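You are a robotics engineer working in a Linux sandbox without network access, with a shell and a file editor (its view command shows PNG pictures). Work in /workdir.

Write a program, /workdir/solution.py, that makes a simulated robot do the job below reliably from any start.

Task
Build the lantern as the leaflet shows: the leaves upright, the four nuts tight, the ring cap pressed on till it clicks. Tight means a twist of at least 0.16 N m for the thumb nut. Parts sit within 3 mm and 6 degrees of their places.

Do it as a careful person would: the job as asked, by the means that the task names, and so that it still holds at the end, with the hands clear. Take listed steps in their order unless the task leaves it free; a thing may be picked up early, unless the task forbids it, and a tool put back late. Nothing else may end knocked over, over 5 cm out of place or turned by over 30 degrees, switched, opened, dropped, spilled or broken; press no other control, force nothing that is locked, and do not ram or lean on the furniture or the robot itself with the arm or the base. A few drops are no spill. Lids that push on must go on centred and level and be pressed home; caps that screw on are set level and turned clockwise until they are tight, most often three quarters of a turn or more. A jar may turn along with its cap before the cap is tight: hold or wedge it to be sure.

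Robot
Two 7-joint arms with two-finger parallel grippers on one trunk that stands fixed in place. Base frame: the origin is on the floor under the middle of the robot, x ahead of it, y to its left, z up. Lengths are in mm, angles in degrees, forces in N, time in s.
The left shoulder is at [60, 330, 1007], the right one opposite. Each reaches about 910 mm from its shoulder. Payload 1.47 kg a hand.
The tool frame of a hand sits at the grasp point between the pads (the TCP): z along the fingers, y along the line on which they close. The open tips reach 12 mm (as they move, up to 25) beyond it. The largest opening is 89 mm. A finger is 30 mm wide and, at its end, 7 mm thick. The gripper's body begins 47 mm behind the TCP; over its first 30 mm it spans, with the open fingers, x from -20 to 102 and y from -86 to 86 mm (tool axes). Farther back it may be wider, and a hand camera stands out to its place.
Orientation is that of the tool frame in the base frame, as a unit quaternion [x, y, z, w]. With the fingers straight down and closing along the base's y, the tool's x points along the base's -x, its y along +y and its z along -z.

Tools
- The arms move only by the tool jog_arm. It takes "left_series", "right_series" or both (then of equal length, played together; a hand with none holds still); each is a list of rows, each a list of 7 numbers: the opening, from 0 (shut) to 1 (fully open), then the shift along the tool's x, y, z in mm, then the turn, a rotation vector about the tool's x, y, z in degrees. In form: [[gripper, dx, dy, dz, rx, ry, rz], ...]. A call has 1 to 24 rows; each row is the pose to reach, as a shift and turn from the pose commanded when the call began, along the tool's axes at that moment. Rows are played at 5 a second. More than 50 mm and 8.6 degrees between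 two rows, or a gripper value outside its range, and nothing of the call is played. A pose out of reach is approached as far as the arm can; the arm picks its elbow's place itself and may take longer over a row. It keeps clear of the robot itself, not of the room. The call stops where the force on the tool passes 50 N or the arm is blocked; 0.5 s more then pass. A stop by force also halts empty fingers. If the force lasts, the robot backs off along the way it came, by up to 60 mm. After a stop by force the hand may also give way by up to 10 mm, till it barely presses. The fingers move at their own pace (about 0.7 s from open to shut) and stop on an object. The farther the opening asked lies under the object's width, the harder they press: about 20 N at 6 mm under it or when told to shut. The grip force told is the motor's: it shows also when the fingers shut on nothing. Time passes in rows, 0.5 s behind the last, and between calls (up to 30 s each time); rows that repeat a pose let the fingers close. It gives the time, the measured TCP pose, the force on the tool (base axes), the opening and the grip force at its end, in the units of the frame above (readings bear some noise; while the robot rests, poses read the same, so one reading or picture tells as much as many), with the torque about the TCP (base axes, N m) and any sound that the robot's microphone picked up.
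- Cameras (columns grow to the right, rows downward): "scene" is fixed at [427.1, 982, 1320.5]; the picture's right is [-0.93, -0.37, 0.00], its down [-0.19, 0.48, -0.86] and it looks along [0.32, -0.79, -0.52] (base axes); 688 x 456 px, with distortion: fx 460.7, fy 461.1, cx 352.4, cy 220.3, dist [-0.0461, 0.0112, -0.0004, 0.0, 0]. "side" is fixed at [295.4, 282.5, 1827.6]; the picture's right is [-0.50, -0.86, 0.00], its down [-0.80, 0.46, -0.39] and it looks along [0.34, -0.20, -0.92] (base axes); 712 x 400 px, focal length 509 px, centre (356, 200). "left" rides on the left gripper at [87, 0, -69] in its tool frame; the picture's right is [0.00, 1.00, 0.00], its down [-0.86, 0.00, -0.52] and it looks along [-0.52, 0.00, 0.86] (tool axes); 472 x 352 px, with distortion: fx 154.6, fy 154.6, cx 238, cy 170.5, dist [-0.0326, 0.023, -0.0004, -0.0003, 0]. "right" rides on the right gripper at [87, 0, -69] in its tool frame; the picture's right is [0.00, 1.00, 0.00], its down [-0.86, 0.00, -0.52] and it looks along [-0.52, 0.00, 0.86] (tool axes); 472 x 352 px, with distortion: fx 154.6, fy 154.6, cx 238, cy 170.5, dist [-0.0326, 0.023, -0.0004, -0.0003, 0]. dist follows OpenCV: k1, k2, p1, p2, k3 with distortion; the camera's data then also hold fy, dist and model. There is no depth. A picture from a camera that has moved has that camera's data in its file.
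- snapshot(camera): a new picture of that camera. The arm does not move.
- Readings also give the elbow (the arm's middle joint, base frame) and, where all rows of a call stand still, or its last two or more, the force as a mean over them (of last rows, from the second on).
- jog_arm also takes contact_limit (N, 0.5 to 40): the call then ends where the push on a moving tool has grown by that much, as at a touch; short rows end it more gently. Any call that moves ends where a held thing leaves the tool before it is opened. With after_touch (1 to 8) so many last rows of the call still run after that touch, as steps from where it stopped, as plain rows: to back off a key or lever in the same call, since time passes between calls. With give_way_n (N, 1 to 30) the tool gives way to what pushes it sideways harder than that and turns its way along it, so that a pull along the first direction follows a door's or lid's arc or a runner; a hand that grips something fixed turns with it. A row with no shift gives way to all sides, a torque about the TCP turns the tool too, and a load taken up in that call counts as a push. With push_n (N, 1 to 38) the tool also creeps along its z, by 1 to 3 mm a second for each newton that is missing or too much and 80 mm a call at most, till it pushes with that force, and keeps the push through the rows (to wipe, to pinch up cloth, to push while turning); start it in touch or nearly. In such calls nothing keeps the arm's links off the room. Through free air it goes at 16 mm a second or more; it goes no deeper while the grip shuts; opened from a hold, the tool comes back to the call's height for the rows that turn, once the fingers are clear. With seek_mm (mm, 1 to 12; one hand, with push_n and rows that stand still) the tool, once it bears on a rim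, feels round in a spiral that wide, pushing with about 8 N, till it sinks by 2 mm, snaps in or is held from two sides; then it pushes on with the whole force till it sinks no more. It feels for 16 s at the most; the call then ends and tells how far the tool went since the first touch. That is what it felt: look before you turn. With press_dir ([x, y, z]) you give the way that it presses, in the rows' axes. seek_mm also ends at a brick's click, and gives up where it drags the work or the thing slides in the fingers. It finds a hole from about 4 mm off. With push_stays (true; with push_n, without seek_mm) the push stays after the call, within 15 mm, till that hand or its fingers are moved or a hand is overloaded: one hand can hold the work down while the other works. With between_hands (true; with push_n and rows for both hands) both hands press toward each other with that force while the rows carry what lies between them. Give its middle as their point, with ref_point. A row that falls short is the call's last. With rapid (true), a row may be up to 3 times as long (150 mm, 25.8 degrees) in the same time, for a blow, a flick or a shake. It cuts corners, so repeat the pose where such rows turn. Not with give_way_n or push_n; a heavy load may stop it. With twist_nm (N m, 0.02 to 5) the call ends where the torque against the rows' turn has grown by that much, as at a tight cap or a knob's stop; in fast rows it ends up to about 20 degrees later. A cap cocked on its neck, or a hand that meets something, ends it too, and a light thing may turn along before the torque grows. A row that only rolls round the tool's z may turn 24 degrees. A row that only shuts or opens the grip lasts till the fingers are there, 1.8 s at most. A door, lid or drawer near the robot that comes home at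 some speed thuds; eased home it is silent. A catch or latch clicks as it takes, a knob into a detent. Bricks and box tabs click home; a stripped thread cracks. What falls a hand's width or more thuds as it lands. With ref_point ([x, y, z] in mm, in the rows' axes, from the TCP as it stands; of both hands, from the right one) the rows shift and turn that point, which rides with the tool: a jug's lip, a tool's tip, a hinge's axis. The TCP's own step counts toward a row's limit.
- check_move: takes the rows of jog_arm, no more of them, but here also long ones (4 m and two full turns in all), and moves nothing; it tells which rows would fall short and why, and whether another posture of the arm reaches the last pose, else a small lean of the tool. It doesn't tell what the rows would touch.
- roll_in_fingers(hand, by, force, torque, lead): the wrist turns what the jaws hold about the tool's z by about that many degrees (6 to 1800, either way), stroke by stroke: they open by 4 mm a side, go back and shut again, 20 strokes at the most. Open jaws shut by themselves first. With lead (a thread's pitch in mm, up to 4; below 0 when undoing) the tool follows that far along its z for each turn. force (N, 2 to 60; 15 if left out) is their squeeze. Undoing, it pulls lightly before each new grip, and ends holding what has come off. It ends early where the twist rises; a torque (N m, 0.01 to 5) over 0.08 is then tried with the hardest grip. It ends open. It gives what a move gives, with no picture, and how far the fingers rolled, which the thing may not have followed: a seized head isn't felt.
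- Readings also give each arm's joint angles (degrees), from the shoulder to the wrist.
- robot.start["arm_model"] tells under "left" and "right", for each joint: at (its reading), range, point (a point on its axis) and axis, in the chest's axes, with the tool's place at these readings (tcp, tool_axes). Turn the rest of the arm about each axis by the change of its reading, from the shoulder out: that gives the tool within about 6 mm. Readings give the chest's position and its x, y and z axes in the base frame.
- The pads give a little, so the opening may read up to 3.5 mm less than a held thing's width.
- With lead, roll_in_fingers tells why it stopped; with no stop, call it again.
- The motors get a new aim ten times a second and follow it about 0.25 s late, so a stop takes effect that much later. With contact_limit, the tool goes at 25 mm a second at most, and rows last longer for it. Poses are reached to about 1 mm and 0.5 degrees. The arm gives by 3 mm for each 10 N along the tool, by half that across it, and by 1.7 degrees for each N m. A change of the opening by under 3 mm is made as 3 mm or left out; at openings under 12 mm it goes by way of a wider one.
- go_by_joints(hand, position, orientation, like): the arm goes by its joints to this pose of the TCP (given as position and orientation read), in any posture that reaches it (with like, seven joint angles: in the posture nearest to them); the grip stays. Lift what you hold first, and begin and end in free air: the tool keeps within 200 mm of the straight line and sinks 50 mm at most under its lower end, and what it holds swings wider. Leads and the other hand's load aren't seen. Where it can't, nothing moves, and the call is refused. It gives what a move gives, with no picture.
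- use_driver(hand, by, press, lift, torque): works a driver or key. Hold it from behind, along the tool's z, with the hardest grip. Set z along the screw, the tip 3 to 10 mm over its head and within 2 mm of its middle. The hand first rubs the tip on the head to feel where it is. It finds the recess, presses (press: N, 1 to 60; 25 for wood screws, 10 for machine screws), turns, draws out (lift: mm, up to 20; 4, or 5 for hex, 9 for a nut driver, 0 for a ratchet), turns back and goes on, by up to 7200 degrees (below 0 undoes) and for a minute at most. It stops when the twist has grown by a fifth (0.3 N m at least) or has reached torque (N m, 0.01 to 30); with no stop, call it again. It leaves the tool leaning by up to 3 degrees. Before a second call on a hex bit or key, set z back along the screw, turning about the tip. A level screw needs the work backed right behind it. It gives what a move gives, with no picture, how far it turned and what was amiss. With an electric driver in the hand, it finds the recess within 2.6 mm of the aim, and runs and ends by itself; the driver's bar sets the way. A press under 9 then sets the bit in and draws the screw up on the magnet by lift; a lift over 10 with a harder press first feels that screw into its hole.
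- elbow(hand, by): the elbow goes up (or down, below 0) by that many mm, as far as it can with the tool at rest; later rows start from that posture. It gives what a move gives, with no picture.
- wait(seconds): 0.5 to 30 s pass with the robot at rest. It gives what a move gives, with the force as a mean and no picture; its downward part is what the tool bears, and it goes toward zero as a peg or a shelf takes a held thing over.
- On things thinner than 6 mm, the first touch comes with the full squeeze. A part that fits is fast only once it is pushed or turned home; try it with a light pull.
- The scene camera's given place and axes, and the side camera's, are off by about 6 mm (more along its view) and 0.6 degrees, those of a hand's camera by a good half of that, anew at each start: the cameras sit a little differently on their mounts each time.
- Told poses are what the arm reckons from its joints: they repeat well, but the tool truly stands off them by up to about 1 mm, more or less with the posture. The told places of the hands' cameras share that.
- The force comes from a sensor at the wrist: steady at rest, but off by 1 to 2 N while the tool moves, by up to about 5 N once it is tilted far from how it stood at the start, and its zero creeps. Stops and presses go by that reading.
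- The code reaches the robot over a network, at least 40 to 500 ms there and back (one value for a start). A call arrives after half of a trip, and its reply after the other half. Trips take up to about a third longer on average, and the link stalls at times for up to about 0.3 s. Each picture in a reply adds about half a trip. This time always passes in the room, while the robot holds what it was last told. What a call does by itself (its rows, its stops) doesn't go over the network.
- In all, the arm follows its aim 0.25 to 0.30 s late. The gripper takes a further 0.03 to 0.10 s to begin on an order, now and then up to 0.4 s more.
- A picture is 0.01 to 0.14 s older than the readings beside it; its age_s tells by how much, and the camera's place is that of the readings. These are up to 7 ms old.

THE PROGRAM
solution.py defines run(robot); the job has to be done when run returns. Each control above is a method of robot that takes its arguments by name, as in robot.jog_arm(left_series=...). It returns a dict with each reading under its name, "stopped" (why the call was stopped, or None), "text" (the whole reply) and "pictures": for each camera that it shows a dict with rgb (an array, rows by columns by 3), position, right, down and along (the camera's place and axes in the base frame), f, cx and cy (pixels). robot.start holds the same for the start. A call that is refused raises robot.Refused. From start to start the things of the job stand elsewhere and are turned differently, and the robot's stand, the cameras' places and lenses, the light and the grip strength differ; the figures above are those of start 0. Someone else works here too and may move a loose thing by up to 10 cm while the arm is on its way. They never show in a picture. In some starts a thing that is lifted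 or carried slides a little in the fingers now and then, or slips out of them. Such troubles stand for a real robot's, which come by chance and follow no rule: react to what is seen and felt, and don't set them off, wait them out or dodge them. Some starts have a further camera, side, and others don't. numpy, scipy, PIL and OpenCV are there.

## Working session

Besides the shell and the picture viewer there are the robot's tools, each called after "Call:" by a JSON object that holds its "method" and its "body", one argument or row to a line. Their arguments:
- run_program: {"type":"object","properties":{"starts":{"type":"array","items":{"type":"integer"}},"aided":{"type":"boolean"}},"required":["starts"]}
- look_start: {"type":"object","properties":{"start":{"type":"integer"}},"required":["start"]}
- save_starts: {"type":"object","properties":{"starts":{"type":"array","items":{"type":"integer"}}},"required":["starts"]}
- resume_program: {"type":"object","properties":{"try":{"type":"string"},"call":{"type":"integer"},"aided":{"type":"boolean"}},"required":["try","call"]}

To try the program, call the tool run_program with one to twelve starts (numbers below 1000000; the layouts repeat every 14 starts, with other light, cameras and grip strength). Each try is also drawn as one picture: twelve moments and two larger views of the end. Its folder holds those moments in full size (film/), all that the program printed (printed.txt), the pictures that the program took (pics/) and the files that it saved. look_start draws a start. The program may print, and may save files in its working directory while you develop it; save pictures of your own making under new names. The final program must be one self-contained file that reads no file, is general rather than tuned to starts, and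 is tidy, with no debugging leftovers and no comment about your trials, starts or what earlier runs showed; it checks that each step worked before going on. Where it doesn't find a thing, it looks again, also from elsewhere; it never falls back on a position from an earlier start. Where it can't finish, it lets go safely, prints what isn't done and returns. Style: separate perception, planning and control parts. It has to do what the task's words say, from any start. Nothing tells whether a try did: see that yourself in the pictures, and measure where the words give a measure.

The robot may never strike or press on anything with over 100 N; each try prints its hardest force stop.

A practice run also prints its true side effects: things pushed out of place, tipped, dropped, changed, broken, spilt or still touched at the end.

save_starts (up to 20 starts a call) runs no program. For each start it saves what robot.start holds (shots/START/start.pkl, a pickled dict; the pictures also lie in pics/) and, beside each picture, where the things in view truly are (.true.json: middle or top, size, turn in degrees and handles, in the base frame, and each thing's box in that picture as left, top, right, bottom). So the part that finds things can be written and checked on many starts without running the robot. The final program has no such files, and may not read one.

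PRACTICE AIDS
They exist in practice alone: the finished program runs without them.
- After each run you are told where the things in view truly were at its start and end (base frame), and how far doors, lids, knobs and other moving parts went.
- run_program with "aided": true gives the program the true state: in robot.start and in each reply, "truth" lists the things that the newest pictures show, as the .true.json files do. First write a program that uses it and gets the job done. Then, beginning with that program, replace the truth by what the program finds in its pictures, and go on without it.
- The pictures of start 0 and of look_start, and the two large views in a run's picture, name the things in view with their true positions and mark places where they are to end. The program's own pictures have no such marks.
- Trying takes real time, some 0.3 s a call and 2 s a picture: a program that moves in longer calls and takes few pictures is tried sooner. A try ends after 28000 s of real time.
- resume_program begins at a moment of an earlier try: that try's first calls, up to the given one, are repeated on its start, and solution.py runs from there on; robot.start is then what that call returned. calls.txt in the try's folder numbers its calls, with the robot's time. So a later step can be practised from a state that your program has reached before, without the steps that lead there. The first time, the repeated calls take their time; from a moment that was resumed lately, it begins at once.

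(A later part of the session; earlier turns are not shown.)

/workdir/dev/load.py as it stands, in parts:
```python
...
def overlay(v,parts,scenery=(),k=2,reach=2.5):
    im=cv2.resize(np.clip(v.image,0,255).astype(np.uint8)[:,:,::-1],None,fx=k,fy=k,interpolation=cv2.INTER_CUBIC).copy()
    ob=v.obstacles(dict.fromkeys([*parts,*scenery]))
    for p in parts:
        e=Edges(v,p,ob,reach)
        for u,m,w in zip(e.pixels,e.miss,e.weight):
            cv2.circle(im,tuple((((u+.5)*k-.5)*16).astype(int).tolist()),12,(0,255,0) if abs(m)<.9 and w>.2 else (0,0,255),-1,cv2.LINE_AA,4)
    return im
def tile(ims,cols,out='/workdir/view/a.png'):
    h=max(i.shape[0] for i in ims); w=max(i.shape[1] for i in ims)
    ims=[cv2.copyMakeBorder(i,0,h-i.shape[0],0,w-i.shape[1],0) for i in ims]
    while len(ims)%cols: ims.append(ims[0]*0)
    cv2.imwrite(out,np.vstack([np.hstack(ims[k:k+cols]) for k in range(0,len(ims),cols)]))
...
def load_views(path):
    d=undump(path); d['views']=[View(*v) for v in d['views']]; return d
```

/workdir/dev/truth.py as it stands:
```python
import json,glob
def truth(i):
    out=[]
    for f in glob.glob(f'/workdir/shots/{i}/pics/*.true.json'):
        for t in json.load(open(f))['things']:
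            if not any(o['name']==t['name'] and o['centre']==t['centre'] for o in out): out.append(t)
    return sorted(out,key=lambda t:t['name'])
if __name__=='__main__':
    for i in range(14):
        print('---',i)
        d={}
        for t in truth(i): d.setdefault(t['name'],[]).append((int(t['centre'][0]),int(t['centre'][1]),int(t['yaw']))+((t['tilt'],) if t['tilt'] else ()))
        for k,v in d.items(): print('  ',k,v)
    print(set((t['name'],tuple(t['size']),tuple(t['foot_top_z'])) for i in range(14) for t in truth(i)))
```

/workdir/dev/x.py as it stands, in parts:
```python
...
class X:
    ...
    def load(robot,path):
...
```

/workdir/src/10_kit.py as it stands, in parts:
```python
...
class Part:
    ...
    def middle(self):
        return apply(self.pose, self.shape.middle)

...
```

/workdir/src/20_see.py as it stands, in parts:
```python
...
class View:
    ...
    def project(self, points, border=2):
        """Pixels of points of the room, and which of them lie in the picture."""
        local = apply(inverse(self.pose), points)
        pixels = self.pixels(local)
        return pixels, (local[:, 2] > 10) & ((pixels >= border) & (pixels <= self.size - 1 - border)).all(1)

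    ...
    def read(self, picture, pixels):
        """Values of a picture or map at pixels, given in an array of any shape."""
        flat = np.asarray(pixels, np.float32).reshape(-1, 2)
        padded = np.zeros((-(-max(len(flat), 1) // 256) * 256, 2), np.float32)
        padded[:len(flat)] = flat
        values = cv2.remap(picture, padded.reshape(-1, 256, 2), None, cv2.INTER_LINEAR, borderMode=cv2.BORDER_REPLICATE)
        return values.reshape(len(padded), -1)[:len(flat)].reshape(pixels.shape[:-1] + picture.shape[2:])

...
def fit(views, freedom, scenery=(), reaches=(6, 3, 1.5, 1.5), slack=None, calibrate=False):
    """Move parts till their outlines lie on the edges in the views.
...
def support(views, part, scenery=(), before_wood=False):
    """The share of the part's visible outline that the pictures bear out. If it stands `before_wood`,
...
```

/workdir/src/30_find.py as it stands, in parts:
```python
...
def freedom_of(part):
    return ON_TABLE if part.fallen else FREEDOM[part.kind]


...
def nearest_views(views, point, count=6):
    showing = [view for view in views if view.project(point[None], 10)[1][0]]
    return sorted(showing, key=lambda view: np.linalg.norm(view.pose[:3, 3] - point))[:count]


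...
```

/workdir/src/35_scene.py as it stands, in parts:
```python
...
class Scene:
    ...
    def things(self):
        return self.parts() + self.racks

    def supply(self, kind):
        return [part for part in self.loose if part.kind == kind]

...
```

View /workdir/runs/024_start79/film.png

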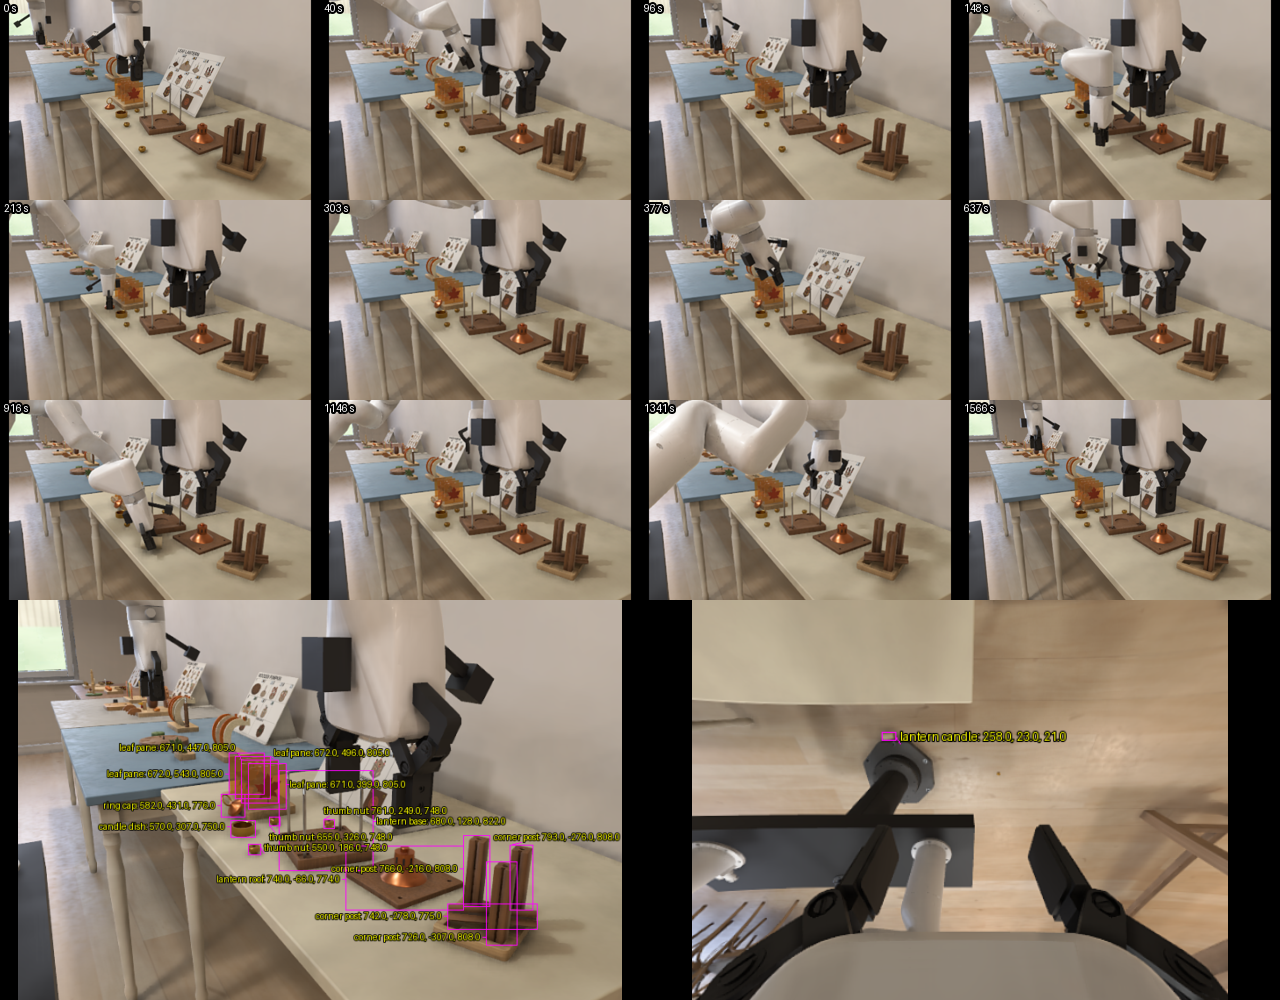

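```bash
cd /workdir && cat > dev/t_part.py <<'E'
exec(open('/workdir/dev/load.py').read())
kind=sys.argv[1]; ims=[]
for f in sys.argv[2:]:
    run,n=f.split(':'); d=load_views(glob.glob(f'/workdir/runs/{run}/v{int(n):03d}_*.pkl')[0]); sc=d['scene']; p=d.get('part') or ([q for q in sc.supply(kind) if q.fallen] or sc.supply(kind) or [p])[0]
    if 'part' in d: fit(d['views'],{p:freedom_of(p)},sc.things(),(6,3,1.5,1.5))
    for v in nearest_views(d['views'],p.middle,4):
        im=overlay(v,[p],sc.things(),4); print(f,'%.2f'%support([v],p,sc.things()),end='; ')
        c=(v.project(p.middle[None])[0][0]*4).astype(int); im=cv2.copyMakeBorder(im,200,200,200,200,0)
        ims.append(im[c[1]+25:c[1]+375,c[0]+25:c[0]+375])
tile(ims,5)
E
python3 dev/t_part.py cap 025_start75:1 025_start75:2 024_start79:1; grep -n 'confirm candle\|confirm cap' runs/024_start79/log.txt
```

```text
025_start75:1 0.79; 025_start75:1 0.54; 025_start75:1 0.71; 025_start75:1 0.45; 025_start75:2 0.31; 024_start79:1 0.83; 024_start79:1 0.65; 024_start79:1 0.69; 024_start79:1 0.81; 142:  confirm candle [700.77 620.95 761.24 -63.29  76.1  -77.5 ] moved [-0.12  0.46 -0.  ] sup 0.70
170:  confirm candle [700.6  620.95 761.24 -63.28  76.11 -77.51] moved [-0.1  -0.04 -0.  ] sup 0.71
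173:  confirm cap [ 602.56  431.04  755.59   47.74  -24.6  -118.51] moved [ 0.02 -0.02  0.  ] sup 0.67
186:  confirm candle [701.34 621.21 761.24 -63.79  75.41 -76.8 ] moved [0.77 0.14 0.  ] sup 0.89
206:  confirm cap [ 602.51  430.9   755.59   47.77  -24.33 -118.02] moved [-0.03 -0.19 -0.  ] sup 0.67
253:  confirm candle [ 585.62  -46.07  760.73 -111.38   28.81  110.67] moved [0.67 0.64 0.  ] sup 0.04
271:  confirm cap [ 602.67  431.33  755.59   47.85  -23.58 -116.63] moved [ 0.03  0.34 -0.  ] sup 0.60
380:  confirm cap [ 602.99  430.81  755.59   47.73  -24.64 -118.59] moved [ 0.27 -0.63 -0.  ] sup 0.59
412:  confirm cap [ 604.19  430.94  754.47   47.75  -24.49 -118.31] moved [ 1.28 -0.05 -1.09] sup 0.34
```

View /workdir/view/a.png

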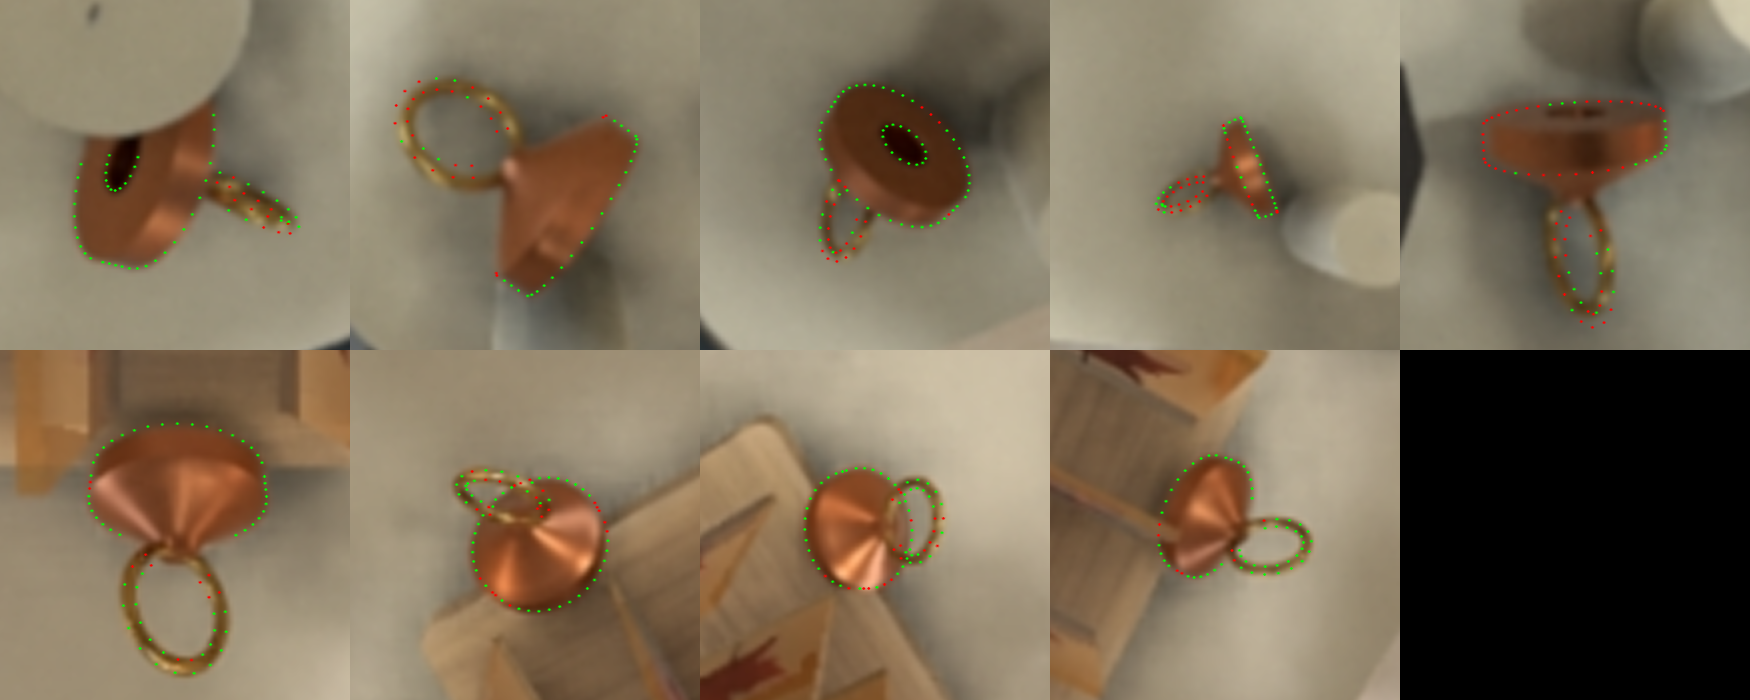

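```bash
cd /workdir && ls && wc -l src/*.py && cat dev/build.sh && cat dev/e_right.py && ls runs | tail -20
```

```text
__pycache__
dev
pics
runs
shots
solution.py
src
start0
view
    91 src/00_head.py
   265 src/10_kit.py
   266 src/20_see.py
   366 src/30_find.py
   208 src/35_scene.py
   614 src/40_plan.py
   250 src/50_control.py
   339 src/60_skills.py
   227 src/70_job.py
  2626 total
#!/bin/bash
# dev: sources + hooks (+ extra file); final: sources without the "# dev" lines
cd /workdir
if [ "$1" = final ]; then cat src/[0-9]*.py | grep -v '  # dev$' > solution.py
else cat src/[0-9]*.py dev/hooks.py $2 > solution.py; fi
python3 -m py_compile solution.py && wc -l solution.py

import glob
def old_job(robot):
    for f in glob.glob('/workdir/runs/019_start*/log.txt'):
        last=[l for l in open(f) if l.startswith('== c01')]
        if last and abs(float(last[0].split()[-1])-robot.start['t'])<0.06:
            job=undump(f.replace('log.txt','c01.pkl'),robot); log('RESUMED',f)
            for p in job.scene.things(): p.shape=SHAPES[p.kind]
            if int(f[-10:-8]) in (71,76,81): job.scene.open_seats['cap']=[]; job.scene.loose=[p for p in job.scene.loose if p.kind!='cap']
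            return job
def run(robot):
    try:
        job=old_job(robot); sc=job.scene
        job.take_stock()
        for kind in SEATS:
            if sc.lacking(kind): log('GIVE UP ON',kind); sc.open_seats[kind]=sc.open_seats[kind][sc.lacking(kind):]
        for kind in ('candle','cap','post','nut'):
            for _ in range(4):
                fallen=[p for p in sc.supply(kind) if p.fallen]
                if not fallen: break
                try:
                    if not job.stand_one_up(fallen) and not job.drag_one_clear(fallen): log('NO PLAN',kind); break
                except Trouble as e: log('TROUBLE',e)
                job.take_stock()
        job.survey=[]; checkpoint(job,'righted',())
    except Exception: log(traceback.format_exc()); raise
018_start60
018_start61
019_start70
019_start71
019_start72
019_start73
019_start74
019_start75
019_start76
019_start77
019_start79
019_start81
020_start71
021_start14
021_start25
021_start60
022_start81
023_start77
024_start79
025_start75
```

```bash
cd /workdir && cat src/00_head.py src/10_kit.py src/20_see.py
```

```text
"""Builds the leaf lantern with two arms.

Parts of this file: frames, the kit's shapes, perception, planning, control, the job.
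Lengths are in mm, angles in degrees, forces in N. A pose is a 4 x 4 matrix.
"""
import itertools

import cv2
import numpy as np
from scipy import ndimage
from scipy.optimize import linear_sum_assignment
from scipy.spatial import KDTree
from scipy.spatial.transform import Rotation

# ======================================================================================
# Frames
# ======================================================================================

UP = np.array([0.0, 0.0, 1.0])


def pose(position=(0, 0, 0), rotation=None):
    T = np.eye(4)
    T[:3, 3] = position
    if rotation is not None:
        T[:3, :3] = rotation
    return T


def turn(vector):
    """Rotation matrix of a rotation vector."""
    return cv2.Rodrigues(np.radians(np.asarray(vector, float)))[0]


def turn_vector(R):
    return Rotation.from_matrix(R[:3, :3]).as_rotvec(degrees=True)


def upright(x, y, z, yaw=0.0):
    return pose((x, y, z), turn((0, 0, yaw)))


def inverse(T):
    return pose(-T[:3, :3].T @ T[:3, 3], T[:3, :3].T)


def apply(T, points):
    return np.asarray(points, float) @ T[:3, :3].T + T[:3, 3]


def shifted(T, shift):
    """T moved by a shift that is given in the frame that T is told in."""
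    return pose(T[:3, 3] + np.asarray(shift, float), T[:3, :3])


def raised(T, height):
    return shifted(T, (0, 0, height))


def yaw_of(T):
    return float(np.degrees(np.arctan2(T[1, 0], T[0, 0])))


def lean_of(T):
    return float(np.degrees(np.arccos(np.clip(T[2, 2], -1, 1))))


def wrap(angle, period=360.0):
    return (angle + period / 2) % period - period / 2


def unit(v):
    return v / np.maximum(np.linalg.norm(v, axis=-1, keepdims=True), 1e-9)


def direction(heading):
    return np.array([np.cos(np.radians(heading)), np.sin(np.radians(heading)), 0.0])


def distance(A, B):
    return float(np.linalg.norm(A[:3, 3] - B[:3, 3]))


def angle_between(A, B):
    return float(np.degrees(np.arccos(np.clip(((A[:3, :3] * B[:3, :3]).sum() - 1) / 2, -1, 1))))


def tool_pose(position, heading, tilt=0.0):
    """Fingers down, the camera on the side of `heading`, the finger tips swung that way by `tilt`."""
    return pose(position, turn((0, 0, heading)) @ turn((0, -tilt, 0)) @ np.diag([1.0, -1.0, -1.0]))


# ======================================================================================
# Shapes of the kit's parts and of the grippers
# ======================================================================================

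TABLE = 740.0
BASE_THICK, ROOF_THICK, POCKET = 22.0, 10.0, 5.0
ROD_OFFSET, ROD_TOP = 58.0, 163.0
POST_HEIGHT, PANE_HEIGHT, NUT_HEIGHT = 125.0, 119.0, 15.0
RACK_THICK, RACK_FLOOR = 18.0, 6.0
CHIMNEY_TOP, STUD_TOP = 60.0, 68.0
THREAD_PITCH = 1.0
FULL_OPENING = 88.8
CORNERS = ((-1, -1), (1, -1), (1, 1), (-1, 1))
BOX_CORNERS = np.array(list(itertools.product((-1, 1), repeat=3)))


def line_samples(a, b, pitch, outward):
    """Rows of (point, tangent, outward direction) along a straight edge."""
    length = np.linalg.norm(b - a)
    n = int(np.clip(round(length / pitch), 2, 24))
    s = ((np.arange(n) + 1) / (n + 1))[:, None]
    return np.hstack([a + s * (b - a), np.tile((b - a) / length, (n, 1)), np.tile(outward, (n, 1))])


def circle_samples(centre, radius, pitch):
    n = int(np.clip(round(2 * np.pi * radius / pitch), 12, 40))
    t = np.arange(n) * 2 * np.pi / n
    radial = np.stack([np.cos(t), np.sin(t), 0 * t], 1)
    return np.hstack([centre + radius * radial, np.cross(UP, radial), radial])


class Box:
    """A solid; `material` is what it looks like, None if its outline isn't to be used."""

    def __init__(self, centre, half, material=None):
        self.centre, self.half, self.material = np.array(centre, float), np.array(half, float), material

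    def moved(self, T):
        return Box(apply(T, self.centre), np.abs(T[:3, :3]) @ self.half, self.material)

    def hull(self, grow=0.0):
        return self.centre + (self.half + grow) * BOX_CORNERS

    def skin(self, pitch):
        axes = [np.linspace(-h, h, int(2 * h / pitch) + 2) for h in self.half]
        points = np.stack(np.meshgrid(*axes), -1).reshape(-1, 3)
        return self.centre + points[(np.abs(points) > self.half - 1e-6).any(1)]

    def gap(self, points):
        d = np.abs(points - self.centre) - self.half
        return np.linalg.norm(np.maximum(d, 0), axis=1) + np.minimum(d.max(1), 0)

    def hides(self, points, eye, grow):
        half = np.maximum(self.half + grow, 0.05)
        start, step = points - self.centre, eye - points
        step = np.where(np.abs(step) < 1e-9, 1e-9, step)
        a, b = (-half - start) / step, (half - start) / step
        return np.maximum(np.minimum(a, b).max(1), 0) < np.minimum(np.maximum(a, b).min(1), 1)

    def outline(self, eye, pitch):
        sight, edges = eye - self.centre, []
        for k, (si, sj) in itertools.product(range(3), CORNERS):
            i, j = (k + 1) % 3, (k + 2) % 3
            if self.half[k] > 3 and (si * sight[i] > self.half[i]) != (sj * sight[j] > self.half[j]):
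                outward = si * np.eye(3)[i] + sj * np.eye(3)[j]
                middle, along = self.centre + outward * self.half, np.eye(3)[k] * self.half
                edges.append(line_samples(middle - along, middle + along, pitch, outward))
        return edges


class Cone:
    """An upright solid of radius r0 at the height z0 and r1 at z1."""

    def __init__(self, z0, r0, z1, r1, material=None, x=0.0, y=0.0, rims=(True, True)):
        self.z0, self.r0, self.z1, self.r1, self.material, self.rims = z0, r0, z1, r1, material, rims
        self.axis, self.slope = np.array([x, y, 0.0]), (r1 - r0) / (z1 - z0)

    def moved(self, T):
        x, y, z = apply(T, self.axis)
        return Cone(self.z0 + z, self.r0, self.z1 + z, self.r1, self.material, x, y, self.rims)

    def hull(self, grow=0.0):
        return np.vstack([circle_samples(self.axis + z * UP, r + grow, 1e3)[:, :3]
                          for z, r in ((self.z0 - grow, self.r0), (self.z1 + grow, self.r1))])

    def skin(self, pitch):
        heights = np.linspace(self.z0, self.z1, int((self.z1 - self.z0) / pitch) + 2)
        rings = [(z, self.r0 + self.slope * (z - self.z0)) for z in heights] + [(self.z1, self.r1 / 2)]
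        return np.vstack([circle_samples(self.axis + z * UP, r, pitch)[::1 if r > 4 else 3, :3] for z, r in rings])

    def gap(self, points):
        p = points - self.axis
        z = np.clip(p[:, 2], self.z0, self.z1)
        d = np.stack([(np.hypot(p[:, 0], p[:, 1]) - self.r0 - self.slope * (z - self.z0)) / np.hypot(1, self.slope),
                      np.maximum(self.z0 - p[:, 2], p[:, 2] - self.z1)], 1)
        return np.linalg.norm(np.maximum(d, 0), axis=1) + np.minimum(d.max(1), 0)

    def hides(self, points, eye, grow):
        start, step = points - self.axis, eye - points
        dz = np.where(np.abs(step[:, 2]) < 1e-9, 1e-9, step[:, 2])
        a, b = (self.z0 - grow - start[:, 2]) / dz, (self.z1 + grow - start[:, 2]) / dz
        enter, leave = np.maximum(np.minimum(a, b), 0), np.minimum(np.maximum(a, b), 1)
        r, dr = self.r0 + grow + self.slope * (start[:, 2] - self.z0), self.slope * dz
        A = (step[:, :2] ** 2).sum(1) - dr ** 2
        B = (start[:, :2] * step[:, :2]).sum(1) - r * dr
        C = (start[:, :2] ** 2).sum(1) - r ** 2
        nearest = np.clip(-B / np.maximum(A, 1e-9), enter, leave)
        return (enter < leave) & (np.min([A * t * t + 2 * B * t + C for t in (enter, nearest, leave)], 0) < 0)

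    def outline(self, eye, pitch):
        sight, edges = eye - self.axis, []
        radius = self.r0 + self.slope * (sight[2] - self.z0)
        ends = ((self.z0, self.r0, sight[2] < self.z0), (self.z1, self.r1, sight[2] > self.z1))
        for z, r, face_seen in itertools.compress(ends, self.rims):
            rim = circle_samples(self.axis + z * UP, r, pitch)
            edges.append(rim[(rim[:, 6:] @ sight > radius) != face_seen])
        aside = np.hypot(sight[0], sight[1])
        if aside > abs(radius) and self.z1 - self.z0 > 6:
            for sign in (-1, 1):
                radial = direction(np.degrees(np.arctan2(sight[1], sight[0]) + sign * np.arccos(radius / aside)))
                edges.append(line_samples(self.axis + self.r0 * radial + self.z0 * UP,
                                          self.axis + self.r1 * radial + self.z1 * UP, pitch, radial))
        return edges


class Hoop(Box):
    """A ring of wire that stands upright and fills this box."""

    def moved(self, T):
        box = super().moved(T)
        return Hoop(box.centre, box.half, self.material)

    def hides(self, points, eye, grow):
        return np.zeros(len(points), bool)

    def outline(self, eye, pitch):
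        wire, level = self.half.min(), np.eye(3)[self.half[:2].argmax()]
        angles = np.radians(np.arange(-50, 231, 20))[:, None]
        middle = self.centre + (self.half[2] - wire) * (np.cos(angles) * level + np.sin(angles) * UP)
        tangent = np.cos(angles) * UP - np.sin(angles) * level
        aside = unit(np.cross(tangent, eye - middle))
        return [np.hstack([middle + sign * wire * aside, tangent, sign * aside]) for sign in (-1, 1)]


class Shape:
    """Solids and dark holes (x, y, z, radius) in a frame at the middle of the part's foot.
    Holes open upward, but for those in the foot."""

    def __init__(self, solids, holes=(), count=1, symmetry=0):
        self.solids, self.holes, self.count, self.symmetry = solids, holes, count, symmetry
        self.hull = np.vstack([solid.hull() for solid in solids])
        self.skin = np.vstack([solid.skin(8.0) for solid in solids])
        self.height = self.hull[:, 2].max()
        self.radius = np.hypot(self.hull[:, 0], self.hull[:, 1]).max()
        self.middle = max(solids, key=lambda solid: np.ptp(solid.hull(), axis=0).prod()).hull().mean(0)

    def flipped(self, where):
        """The pose `where`, turned end over end about the middle."""
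        return where @ pose(self.middle, turn(180 * direction(45))) @ pose(-self.middle)

    def resting(self, rotation, height=0.0):
        """The pose in which the shape rests at that height, so turned, with its middle over the origin."""
        T = pose(rotation=rotation) @ pose(-self.middle)
        return raised(T, height - apply(T, self.hull)[:, 2].min())

    def joined(self, other, seat):
        """This shape with another one mounted on it, at right angles."""
        return Shape(self.solids + [solid.moved(seat) for solid in other.solids], symmetry=self.symmetry)

    def outline(self, eye, pitch):
        """Pairs of (material, samples) for the edges that may show from `eye`."""
        edges = [(s.material, e) for s in self.solids if s.material for e in s.outline(eye, pitch)]
        return edges + [("hole", circle_samples(np.array([x, y, z]), r, pitch)) for x, y, z, r in self.holes
                        if (eye[2] - z if z else -eye[2]) > 0.3 * np.hypot(eye[0] - x, eye[1] - y)]


SHAPES = {
    "base": Shape([Box((0, 0, 10.8), (76.8, 76.8, 10.8), "wood")]
                  + [Cone(24, 2.6, ROD_TOP, 2.6, "steel", a * ROD_OFFSET, b * ROD_OFFSET, (False, False))
                     for a, b in CORNERS], symmetry=90),
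    "roof": Shape([Box((0, 0, 4.8), (76.8, 76.8, 4.8), "wood"), Cone(10, 43, 32, 18, "copper", rims=(True, False)),
                   Cone(32, 18, CHIMNEY_TOP, 18, "metal", rims=(False, True)),
                   Cone(CHIMNEY_TOP, 8, STUD_TOP, 8, "metal", rims=(False, True))],
                  [(a * ROD_OFFSET, b * ROD_OFFSET, ROOF_THICK, 3.4) for a, b in CORNERS], symmetry=90),
    "post": Shape([Box((0, 0, 62.4), (11.7, 11.7, 62.4), "wood")], [(0, 0, z, 3.6) for z in (0, POST_HEIGHT)], 4, 360),
    "pane": Shape([Box((0, 0, 59.5), (49.3, 1.5, 59.4), "film")], count=4, symmetry=180),
    "dish": Shape([Cone(0, 26.8, 20, 26.8, "brass")]),
    "candle": Shape([Cone(0, 20.6, 70, 20.6, "wax"), Cone(70, 1, 77, 1)]),
    "nut": Shape([Cone(0, 7.5, 4.5, 7.5, "brass", rims=(True, False)), Cone(4.5, 11.4, NUT_HEIGHT, 11.4, "brass")],
                 [(0, 0, z, 2.85) for z in (0, NUT_HEIGHT)], 4),
    "cap": Shape([Cone(0, 24.9, 8.7, 24.9, "copper"), Cone(8.7, 24.9, 24, 6),
                  Hoop((0, 0, 39.5), (15.5, 1.5, 15.5), "brass")], [(0, 0, 0, 8)], symmetry=180),
    "post rack": Shape([Box((0, 0, 9), (33, 33, 9))]),
    "pane rack": Shape([Box((0, 0, 9), (64, 34, 9))]),
}

RACKED = ("post", "pane")
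SMALL = ("dish", "candle", "nut", "cap")

# Where each part belongs, in the base's frame, in the leaflet's order.
POST_FOOT = BASE_THICK - POCKET
ROOF_FOOT = POST_FOOT + POST_HEIGHT
SEATS = {
    "dish": [upright(0, 0, POST_FOOT)],
    "candle": [upright(0, 0, POST_FOOT + 4)],
    "post": [upright(0, 0, POST_FOOT, yaw) @ upright(-ROD_OFFSET, -ROD_OFFSET, 0) for yaw in range(0, 360, 90)],
    "pane": [upright(0, 0, BASE_THICK, yaw) @ upright(0, ROD_OFFSET, 0) for yaw in range(0, 360, 90)],
    "roof": [upright(0, 0, ROOF_FOOT)],
    "nut": [upright(a * ROD_OFFSET, b * ROD_OFFSET, ROOF_FOOT + ROOF_THICK) for a, b in CORNERS],
    "cap": [upright(0, 0, ROOF_FOOT + CHIMNEY_TOP)],
}

# How high over its seat a part rests before it is screwed or pressed home.
RESTS_AT = {"nut": 5.5, "cap": 1.0}

HAND_CAMERA = Box((70, 0, -82), (33, 45, 34))


def tip_reach(opening):
    """How far the finger tips stand beyond the TCP; they swing on 55 mm links."""
    return np.sqrt(55.0 ** 2 - (35.5 - (FULL_OPENING - opening) / 2) ** 2) - 30.0


def gripper_solids(opening):
    """Body, knuckles and fingers in the tool frame."""
    tip, half = tip_reach(opening), opening / 2
    solids = [Box((0, 0, -61), (29, 50, 14)), Box((0, 0, -160), (39, 52, 85))]
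    for side in (-1, 1):
        solids += [Box((0, side * (half + 4), tip - 19), (15, 4, 19)),
                   Box((0, side * (half + 13), tip - 42), (14, 13, 12)),
                   Box((0, side * (half + 22), tip - 62), (15, 20, 14))]
    return solids


class Part:
    """A thing of the job. While `hand` names a hand, `pose` is told in that hand's tool frame."""

    def __init__(self, kind, where, shape=None):
        self.kind, self.shape, self.pose, self.hand = kind, shape or SHAPES[kind], where, None

    def pose_in(self, tools):
        return tools[self.hand] @ self.pose if self.hand else self.pose

    def own_axes(self):
        """The frame in which the part's freedom is told, in its own. For a held part this lies at the TCP,
        with z along the part and y along the line on which the fingers close; for a fallen one it is level."""
        if not self.hand:
            return pose(self.shape.middle, self.pose[:3, :3].T) if self.fallen else np.eye(4)
        tool = inverse(self.pose)
        x = unit(np.cross(tool[:3, 1], UP))
        return pose(tool[:3, 3], np.array([x, np.cross(UP, x), UP]).T)

    @property
    def xy(self):
        return self.pose[:2, 3]

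    @property
    def middle(self):
        return apply(self.pose, self.shape.middle)

    @property
    def fallen(self):
        return not self.hand and lean_of(self.pose) > (45 if self.kind == "pane" else 15)


# ======================================================================================
# Perception: pictures, and fitting shapes to their edges
# ======================================================================================

def ramp(values, low, high):
    return np.clip((values - low) / (high - low), 0, 1)


def structure_tensor(image):
    smooth = cv2.GaussianBlur(image, (0, 0), 0.8)
    dx, dy = (cv2.Sobel(smooth, -1, *order, scale=0.125) for order in ((1, 0), (0, 1)))
    return np.dstack([(dx * dx).sum(2), (dx * dy).sum(2), (dy * dy).sum(2)])


class Camera:
    """What is learnt about one camera: how it sits off its told place, and the table's colour in it."""

    def __init__(self, name):
        self.name, self.offset, self.table_tint = name, np.eye(4), None


def told_pose(picture):
    u, _, v = np.linalg.svd(np.array([picture["right"], picture["down"], picture["along"]]).T)
    return pose(picture["position"], u @ v)


class View:
    """One picture, with the poses and openings of both hands at its time."""

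    def __init__(self, camera, picture, tools, openings):
        self.camera, self.tools, self.openings = camera, tools, openings
        self.told, self.nudge = told_pose(picture), np.eye(4)
        self.focal = np.array([picture["f"], picture.get("fy", picture["f"])])
        self.centre = np.array([picture["cx"], picture["cy"]]) - 0.5
        self.lens = np.asarray(picture.get("dist", np.zeros(5)), float)
        self.image = cv2.GaussianBlur(picture["rgb"].astype(np.float32), (0, 0), 0.5)
        self.size = np.array(self.image.shape[1::-1])
        self.maps = {}

    @property
    def pose(self):
        return self.told @ self.camera.offset @ self.nudge

    def pixels(self, local):
        """Pixels of points that are given in the camera's frame."""
        flat = np.clip(local[:, :2] / np.maximum(local[:, 2:], 1e-3), -2.2, 2.2)
        x, y = flat[:, 0], flat[:, 1]
        k1, k2, p1, p2, k3 = self.lens
        rr = x * x + y * y
        r2 = np.minimum(rr, 1.3 * ((self.size / 2 / self.focal) ** 2).sum())
        gain = 1 + r2 * (k1 + r2 * (k2 + r2 * k3))
        bent = np.stack([x * gain + 2 * p1 * x * y + p2 * (rr + 2 * x * x),
                         y * gain + 2 * p2 * x * y + p1 * (rr + 2 * y * y)], 1)
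        return bent * self.focal + self.centre

    def project(self, points, border=2):
        """Pixels of points of the room, and which of them lie in the picture."""
        local = apply(inverse(self.pose), points)
        pixels = self.pixels(local)
        return pixels, (local[:, 2] > 10) & ((pixels >= border) & (pixels <= self.size - 1 - border)).all(1)

    def obstacles(self, parts, clear=("film",)):
        """Triples of (owner, pose, solid) for the grippers and for the parts, but for what can be seen through."""
        found = [(None, self.tools[side], solid) for side in self.tools for solid in gripper_solids(self.openings[side])]
        found += [(None, self.tools[side], HAND_CAMERA) for side in self.tools if side != self.camera.name]
        for part in parts:
            where = part.pose_in(self.tools)
            found += [(part, where, solid) for solid in part.shape.solids if solid.material not in clear]
        return found

    def sees(self, points, obstacles, owner=None):
        """Which points lie in the picture with nothing in front of them."""
        seen, eye = self.project(points, 4)[1], self.pose[:3, 3]
        frame = None
        for part, where, solid in obstacles:
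            if where is not frame:
                frame, back = where, inverse(where)
                local, local_eye = apply(back, points), apply(back, eye)
            seen &= ~solid.hides(local, local_eye, -0.5 if part is owner and part else 1.5)
        return seen

    def uncovered(self, parts, grow=3.0):
        """Mask of the pixels that show neither a gripper nor one of the parts."""
        mask, back = np.ones(self.image.shape[:2], np.uint8), inverse(self.pose)
        for _, where, solid in self.obstacles(parts, clear=()):
            local = apply(back @ where, solid.hull(grow))
            if local[:, 2].max() > 20:
                local[:, 2] = np.maximum(local[:, 2], 5)
                cv2.fillConvexPoly(mask, cv2.convexHull(np.round(self.pixels(local)).astype(np.int32)), 0)
        return mask.astype(np.float32)

    def read(self, picture, pixels):
        """Values of a picture or map at pixels, given in an array of any shape."""
        flat = np.asarray(pixels, np.float32).reshape(-1, 2)
        padded = np.zeros((-(-max(len(flat), 1) // 256) * 256, 2), np.float32)
        padded[:len(flat)] = flat
        values = cv2.remap(picture, padded.reshape(-1, 256, 2), None, cv2.INTER_LINEAR, borderMode=cv2.BORDER_REPLICATE)
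        return values.reshape(len(padded), -1)[:len(flat)].reshape(pixels.shape[:-1] + picture.shape[2:])

    def tints(self):
        """Redness, yellowness and lightness of each pixel, as logarithms."""
        r, g, b = np.log(cv2.GaussianBlur(self.image, (0, 0), 0.6) + 6).transpose(2, 0, 1)
        return np.dstack([r - g, g - b, g])

    def map(self, name):
        """How much each pixel looks like a material (0 to 1); colours are taken against the table's."""
        if not self.maps:
            tints = self.tints()
            like_table = np.abs(tints[..., :2] - self.camera.table_tint[:2]).sum(2) < 0.05
            like_table &= tints[..., 2] > self.camera.table_tint[2] - 0.7
            table = np.median(tints[like_table], 0) if like_table.sum() > 500 else self.camera.table_tint
            red, yellow, light = (tints - table).astype(np.float32).transpose(2, 0, 1)
            lit = ramp(light, -1.9, -1.5)
            leaf = ramp(red - yellow, 0.2, 0.32) * ramp(red, 0.35, 0.45)
            self.maps = {
                "light": light,
                "table": ramp(np.abs(red) + np.abs(yellow) - 0.15 * np.minimum(-light, 0.5).clip(0), 0.09, 0.05)
                * ramp(light, -0.9, -0.6),
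                "paper": ramp(yellow, -0.06, -0.11) * ramp(red, -0.14, -0.09) * ramp(light, -0.6, -0.35),
                "wood": ramp(red, 0.11, 0.18) * ramp(red, 0.44, 0.36) * ramp(yellow, 0.36, 0.25)
                * ramp(light, -0.2, -0.45) * lit,
                "brass": np.maximum(ramp(yellow - 0.9 * red, 0.08, 0.22) * lit,
                                    ramp(light, 0.15, 0.3) * ramp(yellow - red, 0.03, 0.1)),
                "copper": ramp(red, 0.28, 0.38) * ramp(yellow, 0.12, 0.24) * ramp(yellow - red, 0.2, 0.08),
                "amber": np.maximum(ramp(yellow, 0.17, 0.3) * ramp(red, 0.12, 0.19), leaf),
                "leaf": leaf,
                "hole": ramp(light, -0.5, -1.6),
                "thin and dark": cv2.morphologyEx(np.ascontiguousarray(light), cv2.MORPH_BLACKHAT, np.ones((5, 5))),
                "tensor": structure_tensor(self.image),
            }
        return self.maps.get(name)


def learn_table_tint(camera, views):
    """The table's colour in this camera: the commonest one where the table top is expected."""
    spots = np.array([(x, y, TABLE) for x in range(520, 920, 10) for y in range(-400, 560, 10)], float)
    tints = []
    for view in views:
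        pixels, inside = view.project(spots)
        inside &= view.read(view.uncovered([]), pixels) > 0.9
        tints.append(view.read(view.tints(), pixels[inside]))
    tints = np.vstack(tints)
    tints = tints[tints[:, 2] > np.percentile(tints[:, 2], 30)]
    tint = np.median(tints, 0)
    for width in (0.15, 0.08, 0.05):
        tint = np.median(tints[np.abs(tints[:, :2] - tint[:2]).sum(1) < width], 0)
    camera.table_tint = tint


class Edges:
    """Where the outline of a part is expected in a view, and how far from there the picture's edges lie."""

    def __init__(self, view, part, obstacles, reach):
        where, back = part.pose_in(view.tools), inverse(view.pose)
        eye = apply(inverse(where), view.pose[:3, 3])
        groups = part.shape.outline(eye, 2.5 * np.linalg.norm(eye) / view.focal[0])
        samples = np.vstack([edge for _, edge in groups] or [np.zeros((0, 9))])
        materials = np.repeat([material for material, _ in groups], [len(edge) for _, edge in groups])
        seen = view.sees(apply(where, samples[:, :3]), obstacles, part)
        samples, materials = samples[seen], materials[seen]
        self.view, self.part, self.count, self.materials = view, part, len(samples), materials
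        self.points = apply(where, samples[:, :3])
        self.local = apply(back, self.points)
        self.pixels = view.pixels(self.local)
        image_of = lambda vectors: view.pixels(self.local + vectors @ (back @ where)[:3, :3].T) - self.pixels
        along = unit(image_of(samples[:, 3:6]))
        across = along[:, ::-1] * (1, -1)
        self.across = across * np.where((across * image_of(samples[:, 6:])).sum(1) < 0, -1, 1)[:, None]
        self.miss, self.weight = self.search(along, reach) if self.count else (np.zeros(0), np.zeros(0))

    def search(self, along, reach):
        view, steps = self.view, np.arange(-reach - 2, reach + 2.01, 0.5)
        line = self.pixels[:, None] + self.across[:, None] * steps[None, :, None]
        profile = np.mean([view.read(view.image, line + k * along[:, None]) for k in (-1, 0, 1)], 0)
        contrast = np.linalg.norm(profile[:, 4:] - profile[:, :-4], axis=2)
        steps, line = steps[2:-2], line[:, 2:-2]
        fits = np.ones_like(contrast)
        for material in set(self.materials):
            chosen = self.materials == material
            if view.map(material) is not None:
                inner, outer = (view.read(view.map(material), line[chosen] + k * self.across[chosen, None]) for k in (-2, 2))
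                fits[chosen] = 0.25 + 0.75 * ramp(inner - outer, 0.0, 0.5)
        peaks = np.zeros_like(contrast)
        peaks[:, 1:-1] = (contrast[:, 1:-1] >= contrast[:, :-2]) & (contrast[:, 1:-1] > contrast[:, 2:])
        merit = peaks * np.sqrt(contrast) * fits * np.exp(-0.5 * (steps / (reach + 0.5)) ** 2)
        rows, best = np.arange(self.count), np.clip(merit.argmax(1), 1, len(steps) - 2)
        before, peak, after = (contrast[rows, best + k] for k in (-1, 0, 1))
        miss = steps[best] + np.clip(0.25 * (before - after) / np.minimum(before - 2 * peak + after, -1e-6), -0.25, 0.25)
        full = np.where(self.materials == "wax", 22.0, 45.0)
        weight = ramp(peak / full, 0.2, 1.0) * fits[rows, best] * (merit.max(1) > 0)
        return miss, weight * np.where(self.materials == "steel", 0.4, 1.0)

    def slopes(self):
        """Change of each sample's place across its edge for each mm that it moves in the camera's frame."""
        return np.stack([((self.view.pixels(self.local + 0.01 * axis) - self.pixels) * self.across).sum(1) * 100
                         for axis in np.eye(3)], 1)


def twist_rows(points, slopes):
    """Derivatives by a shift (mm) and by a turn (degrees) about the origin."""
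    return np.hstack([slopes, np.radians(np.cross(points, slopes))])


RIGID = (0, 0, 0, 0, 0, 0)
ON_TABLE = (15, 15, 0, 0, 0, 15)
ARM_SLACK = (0.35, 0.35, 0.35, 0.05, 0.05, 0.05)
MOUNT_SLACK = (4, 4, 4, 0.4, 0.4, 0.4)


def fit(views, freedom, scenery=(), reaches=(6, 3, 1.5, 1.5), slack=None, calibrate=False):
    """Move parts till their outlines lie on the edges in the views.

    `freedom` gives for each part how far it may be off: three shifts and three turns along its own axes.
    `slack` gives the same for the views that may move; with `calibrate` the cameras' seats are fitted too. `scenery` may hide the parts.
    """
    unknowns = dict(freedom)
    unknowns.update(slack or {})
    unknowns.update({view.camera: MOUNT_SLACK for view in views if calibrate})
    column = {thing: slice(6 * i, 6 * i + 6) for i, thing in enumerate(unknowns)}
    stiffness = np.maximum(np.concatenate([np.asarray(s, float) for s in unknowns.values()]), 1e-4) ** -2
    moved, everything = np.zeros(len(stiffness)), list(dict.fromkeys([*freedom, *scenery]))
    for reach in reaches:
        blocks = []
        for view in views:
            obstacles = view.obstacles(everything)
            for part in freedom:
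                edges = Edges(view, part, obstacles, reach)
                if edges.count < 3:
                    continue
                slopes = edges.slopes()
                frame = part.pose_in(view.tools) @ part.own_axes()
                rows = {part: twist_rows(apply(inverse(frame), edges.points), slopes @ view.pose[:3, :3].T @ frame[:3, :3])}
                rows.update({thing: -twist_rows(edges.local, slopes) for thing in (view, view.camera) if thing in column})
                columns = np.concatenate([np.arange(len(moved))[column[thing]] for thing in rows])
                blocks.append((columns, np.hstack(list(rows.values())), edges.miss, edges.weight))
        step = np.zeros(len(moved))
        for scale in (reach, reach / 2, reach / 3, reach / 3):
            normal, pull = np.diag(stiffness), -stiffness * moved
            for columns, J, miss, weight in blocks:
                w = 1.5 * weight / (1 + ((miss - J @ step[columns]) / scale) ** 2) ** 2
                normal[np.ix_(columns, columns)] += J.T @ (J * w[:, None])
                pull[columns] += J.T @ (w * miss)
            step = np.linalg.solve(normal, pull)
        moved += step
        for thing in unknowns:
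            change = pose(step[column[thing]][:3], turn(step[column[thing]][3:]))
            if isinstance(thing, Part):
                thing.pose = thing.pose @ thing.own_axes() @ change @ inverse(thing.own_axes())
            elif isinstance(thing, View):
                thing.nudge = thing.nudge @ change
            else:
                thing.offset = thing.offset @ change


def support(views, part, scenery=(), before_wood=False):
    """The share of the part's visible outline that the pictures bear out. If it stands `before_wood`,
    an edge that doesn't show between wood and wood counts little against it."""
    found = count = 0
    for view in views:
        edges = Edges(view, part, view.obstacles(dict.fromkeys([part, *scenery])), 2.5)
        used, borne = edges.materials != "steel", ramp(edges.weight, 0.1, 0.4) * ramp(np.abs(edges.miss), 1.3, 0.7)
        wood = np.min([view.read(view.map("wood"), edges.pixels + k * edges.across) for k in (-2, 2)], 0)
        found += borne[used].sum()
        count += (1 - 0.8 * before_wood * wood * (1 - borne))[used].sum()
    return found / max(count, 12)
```

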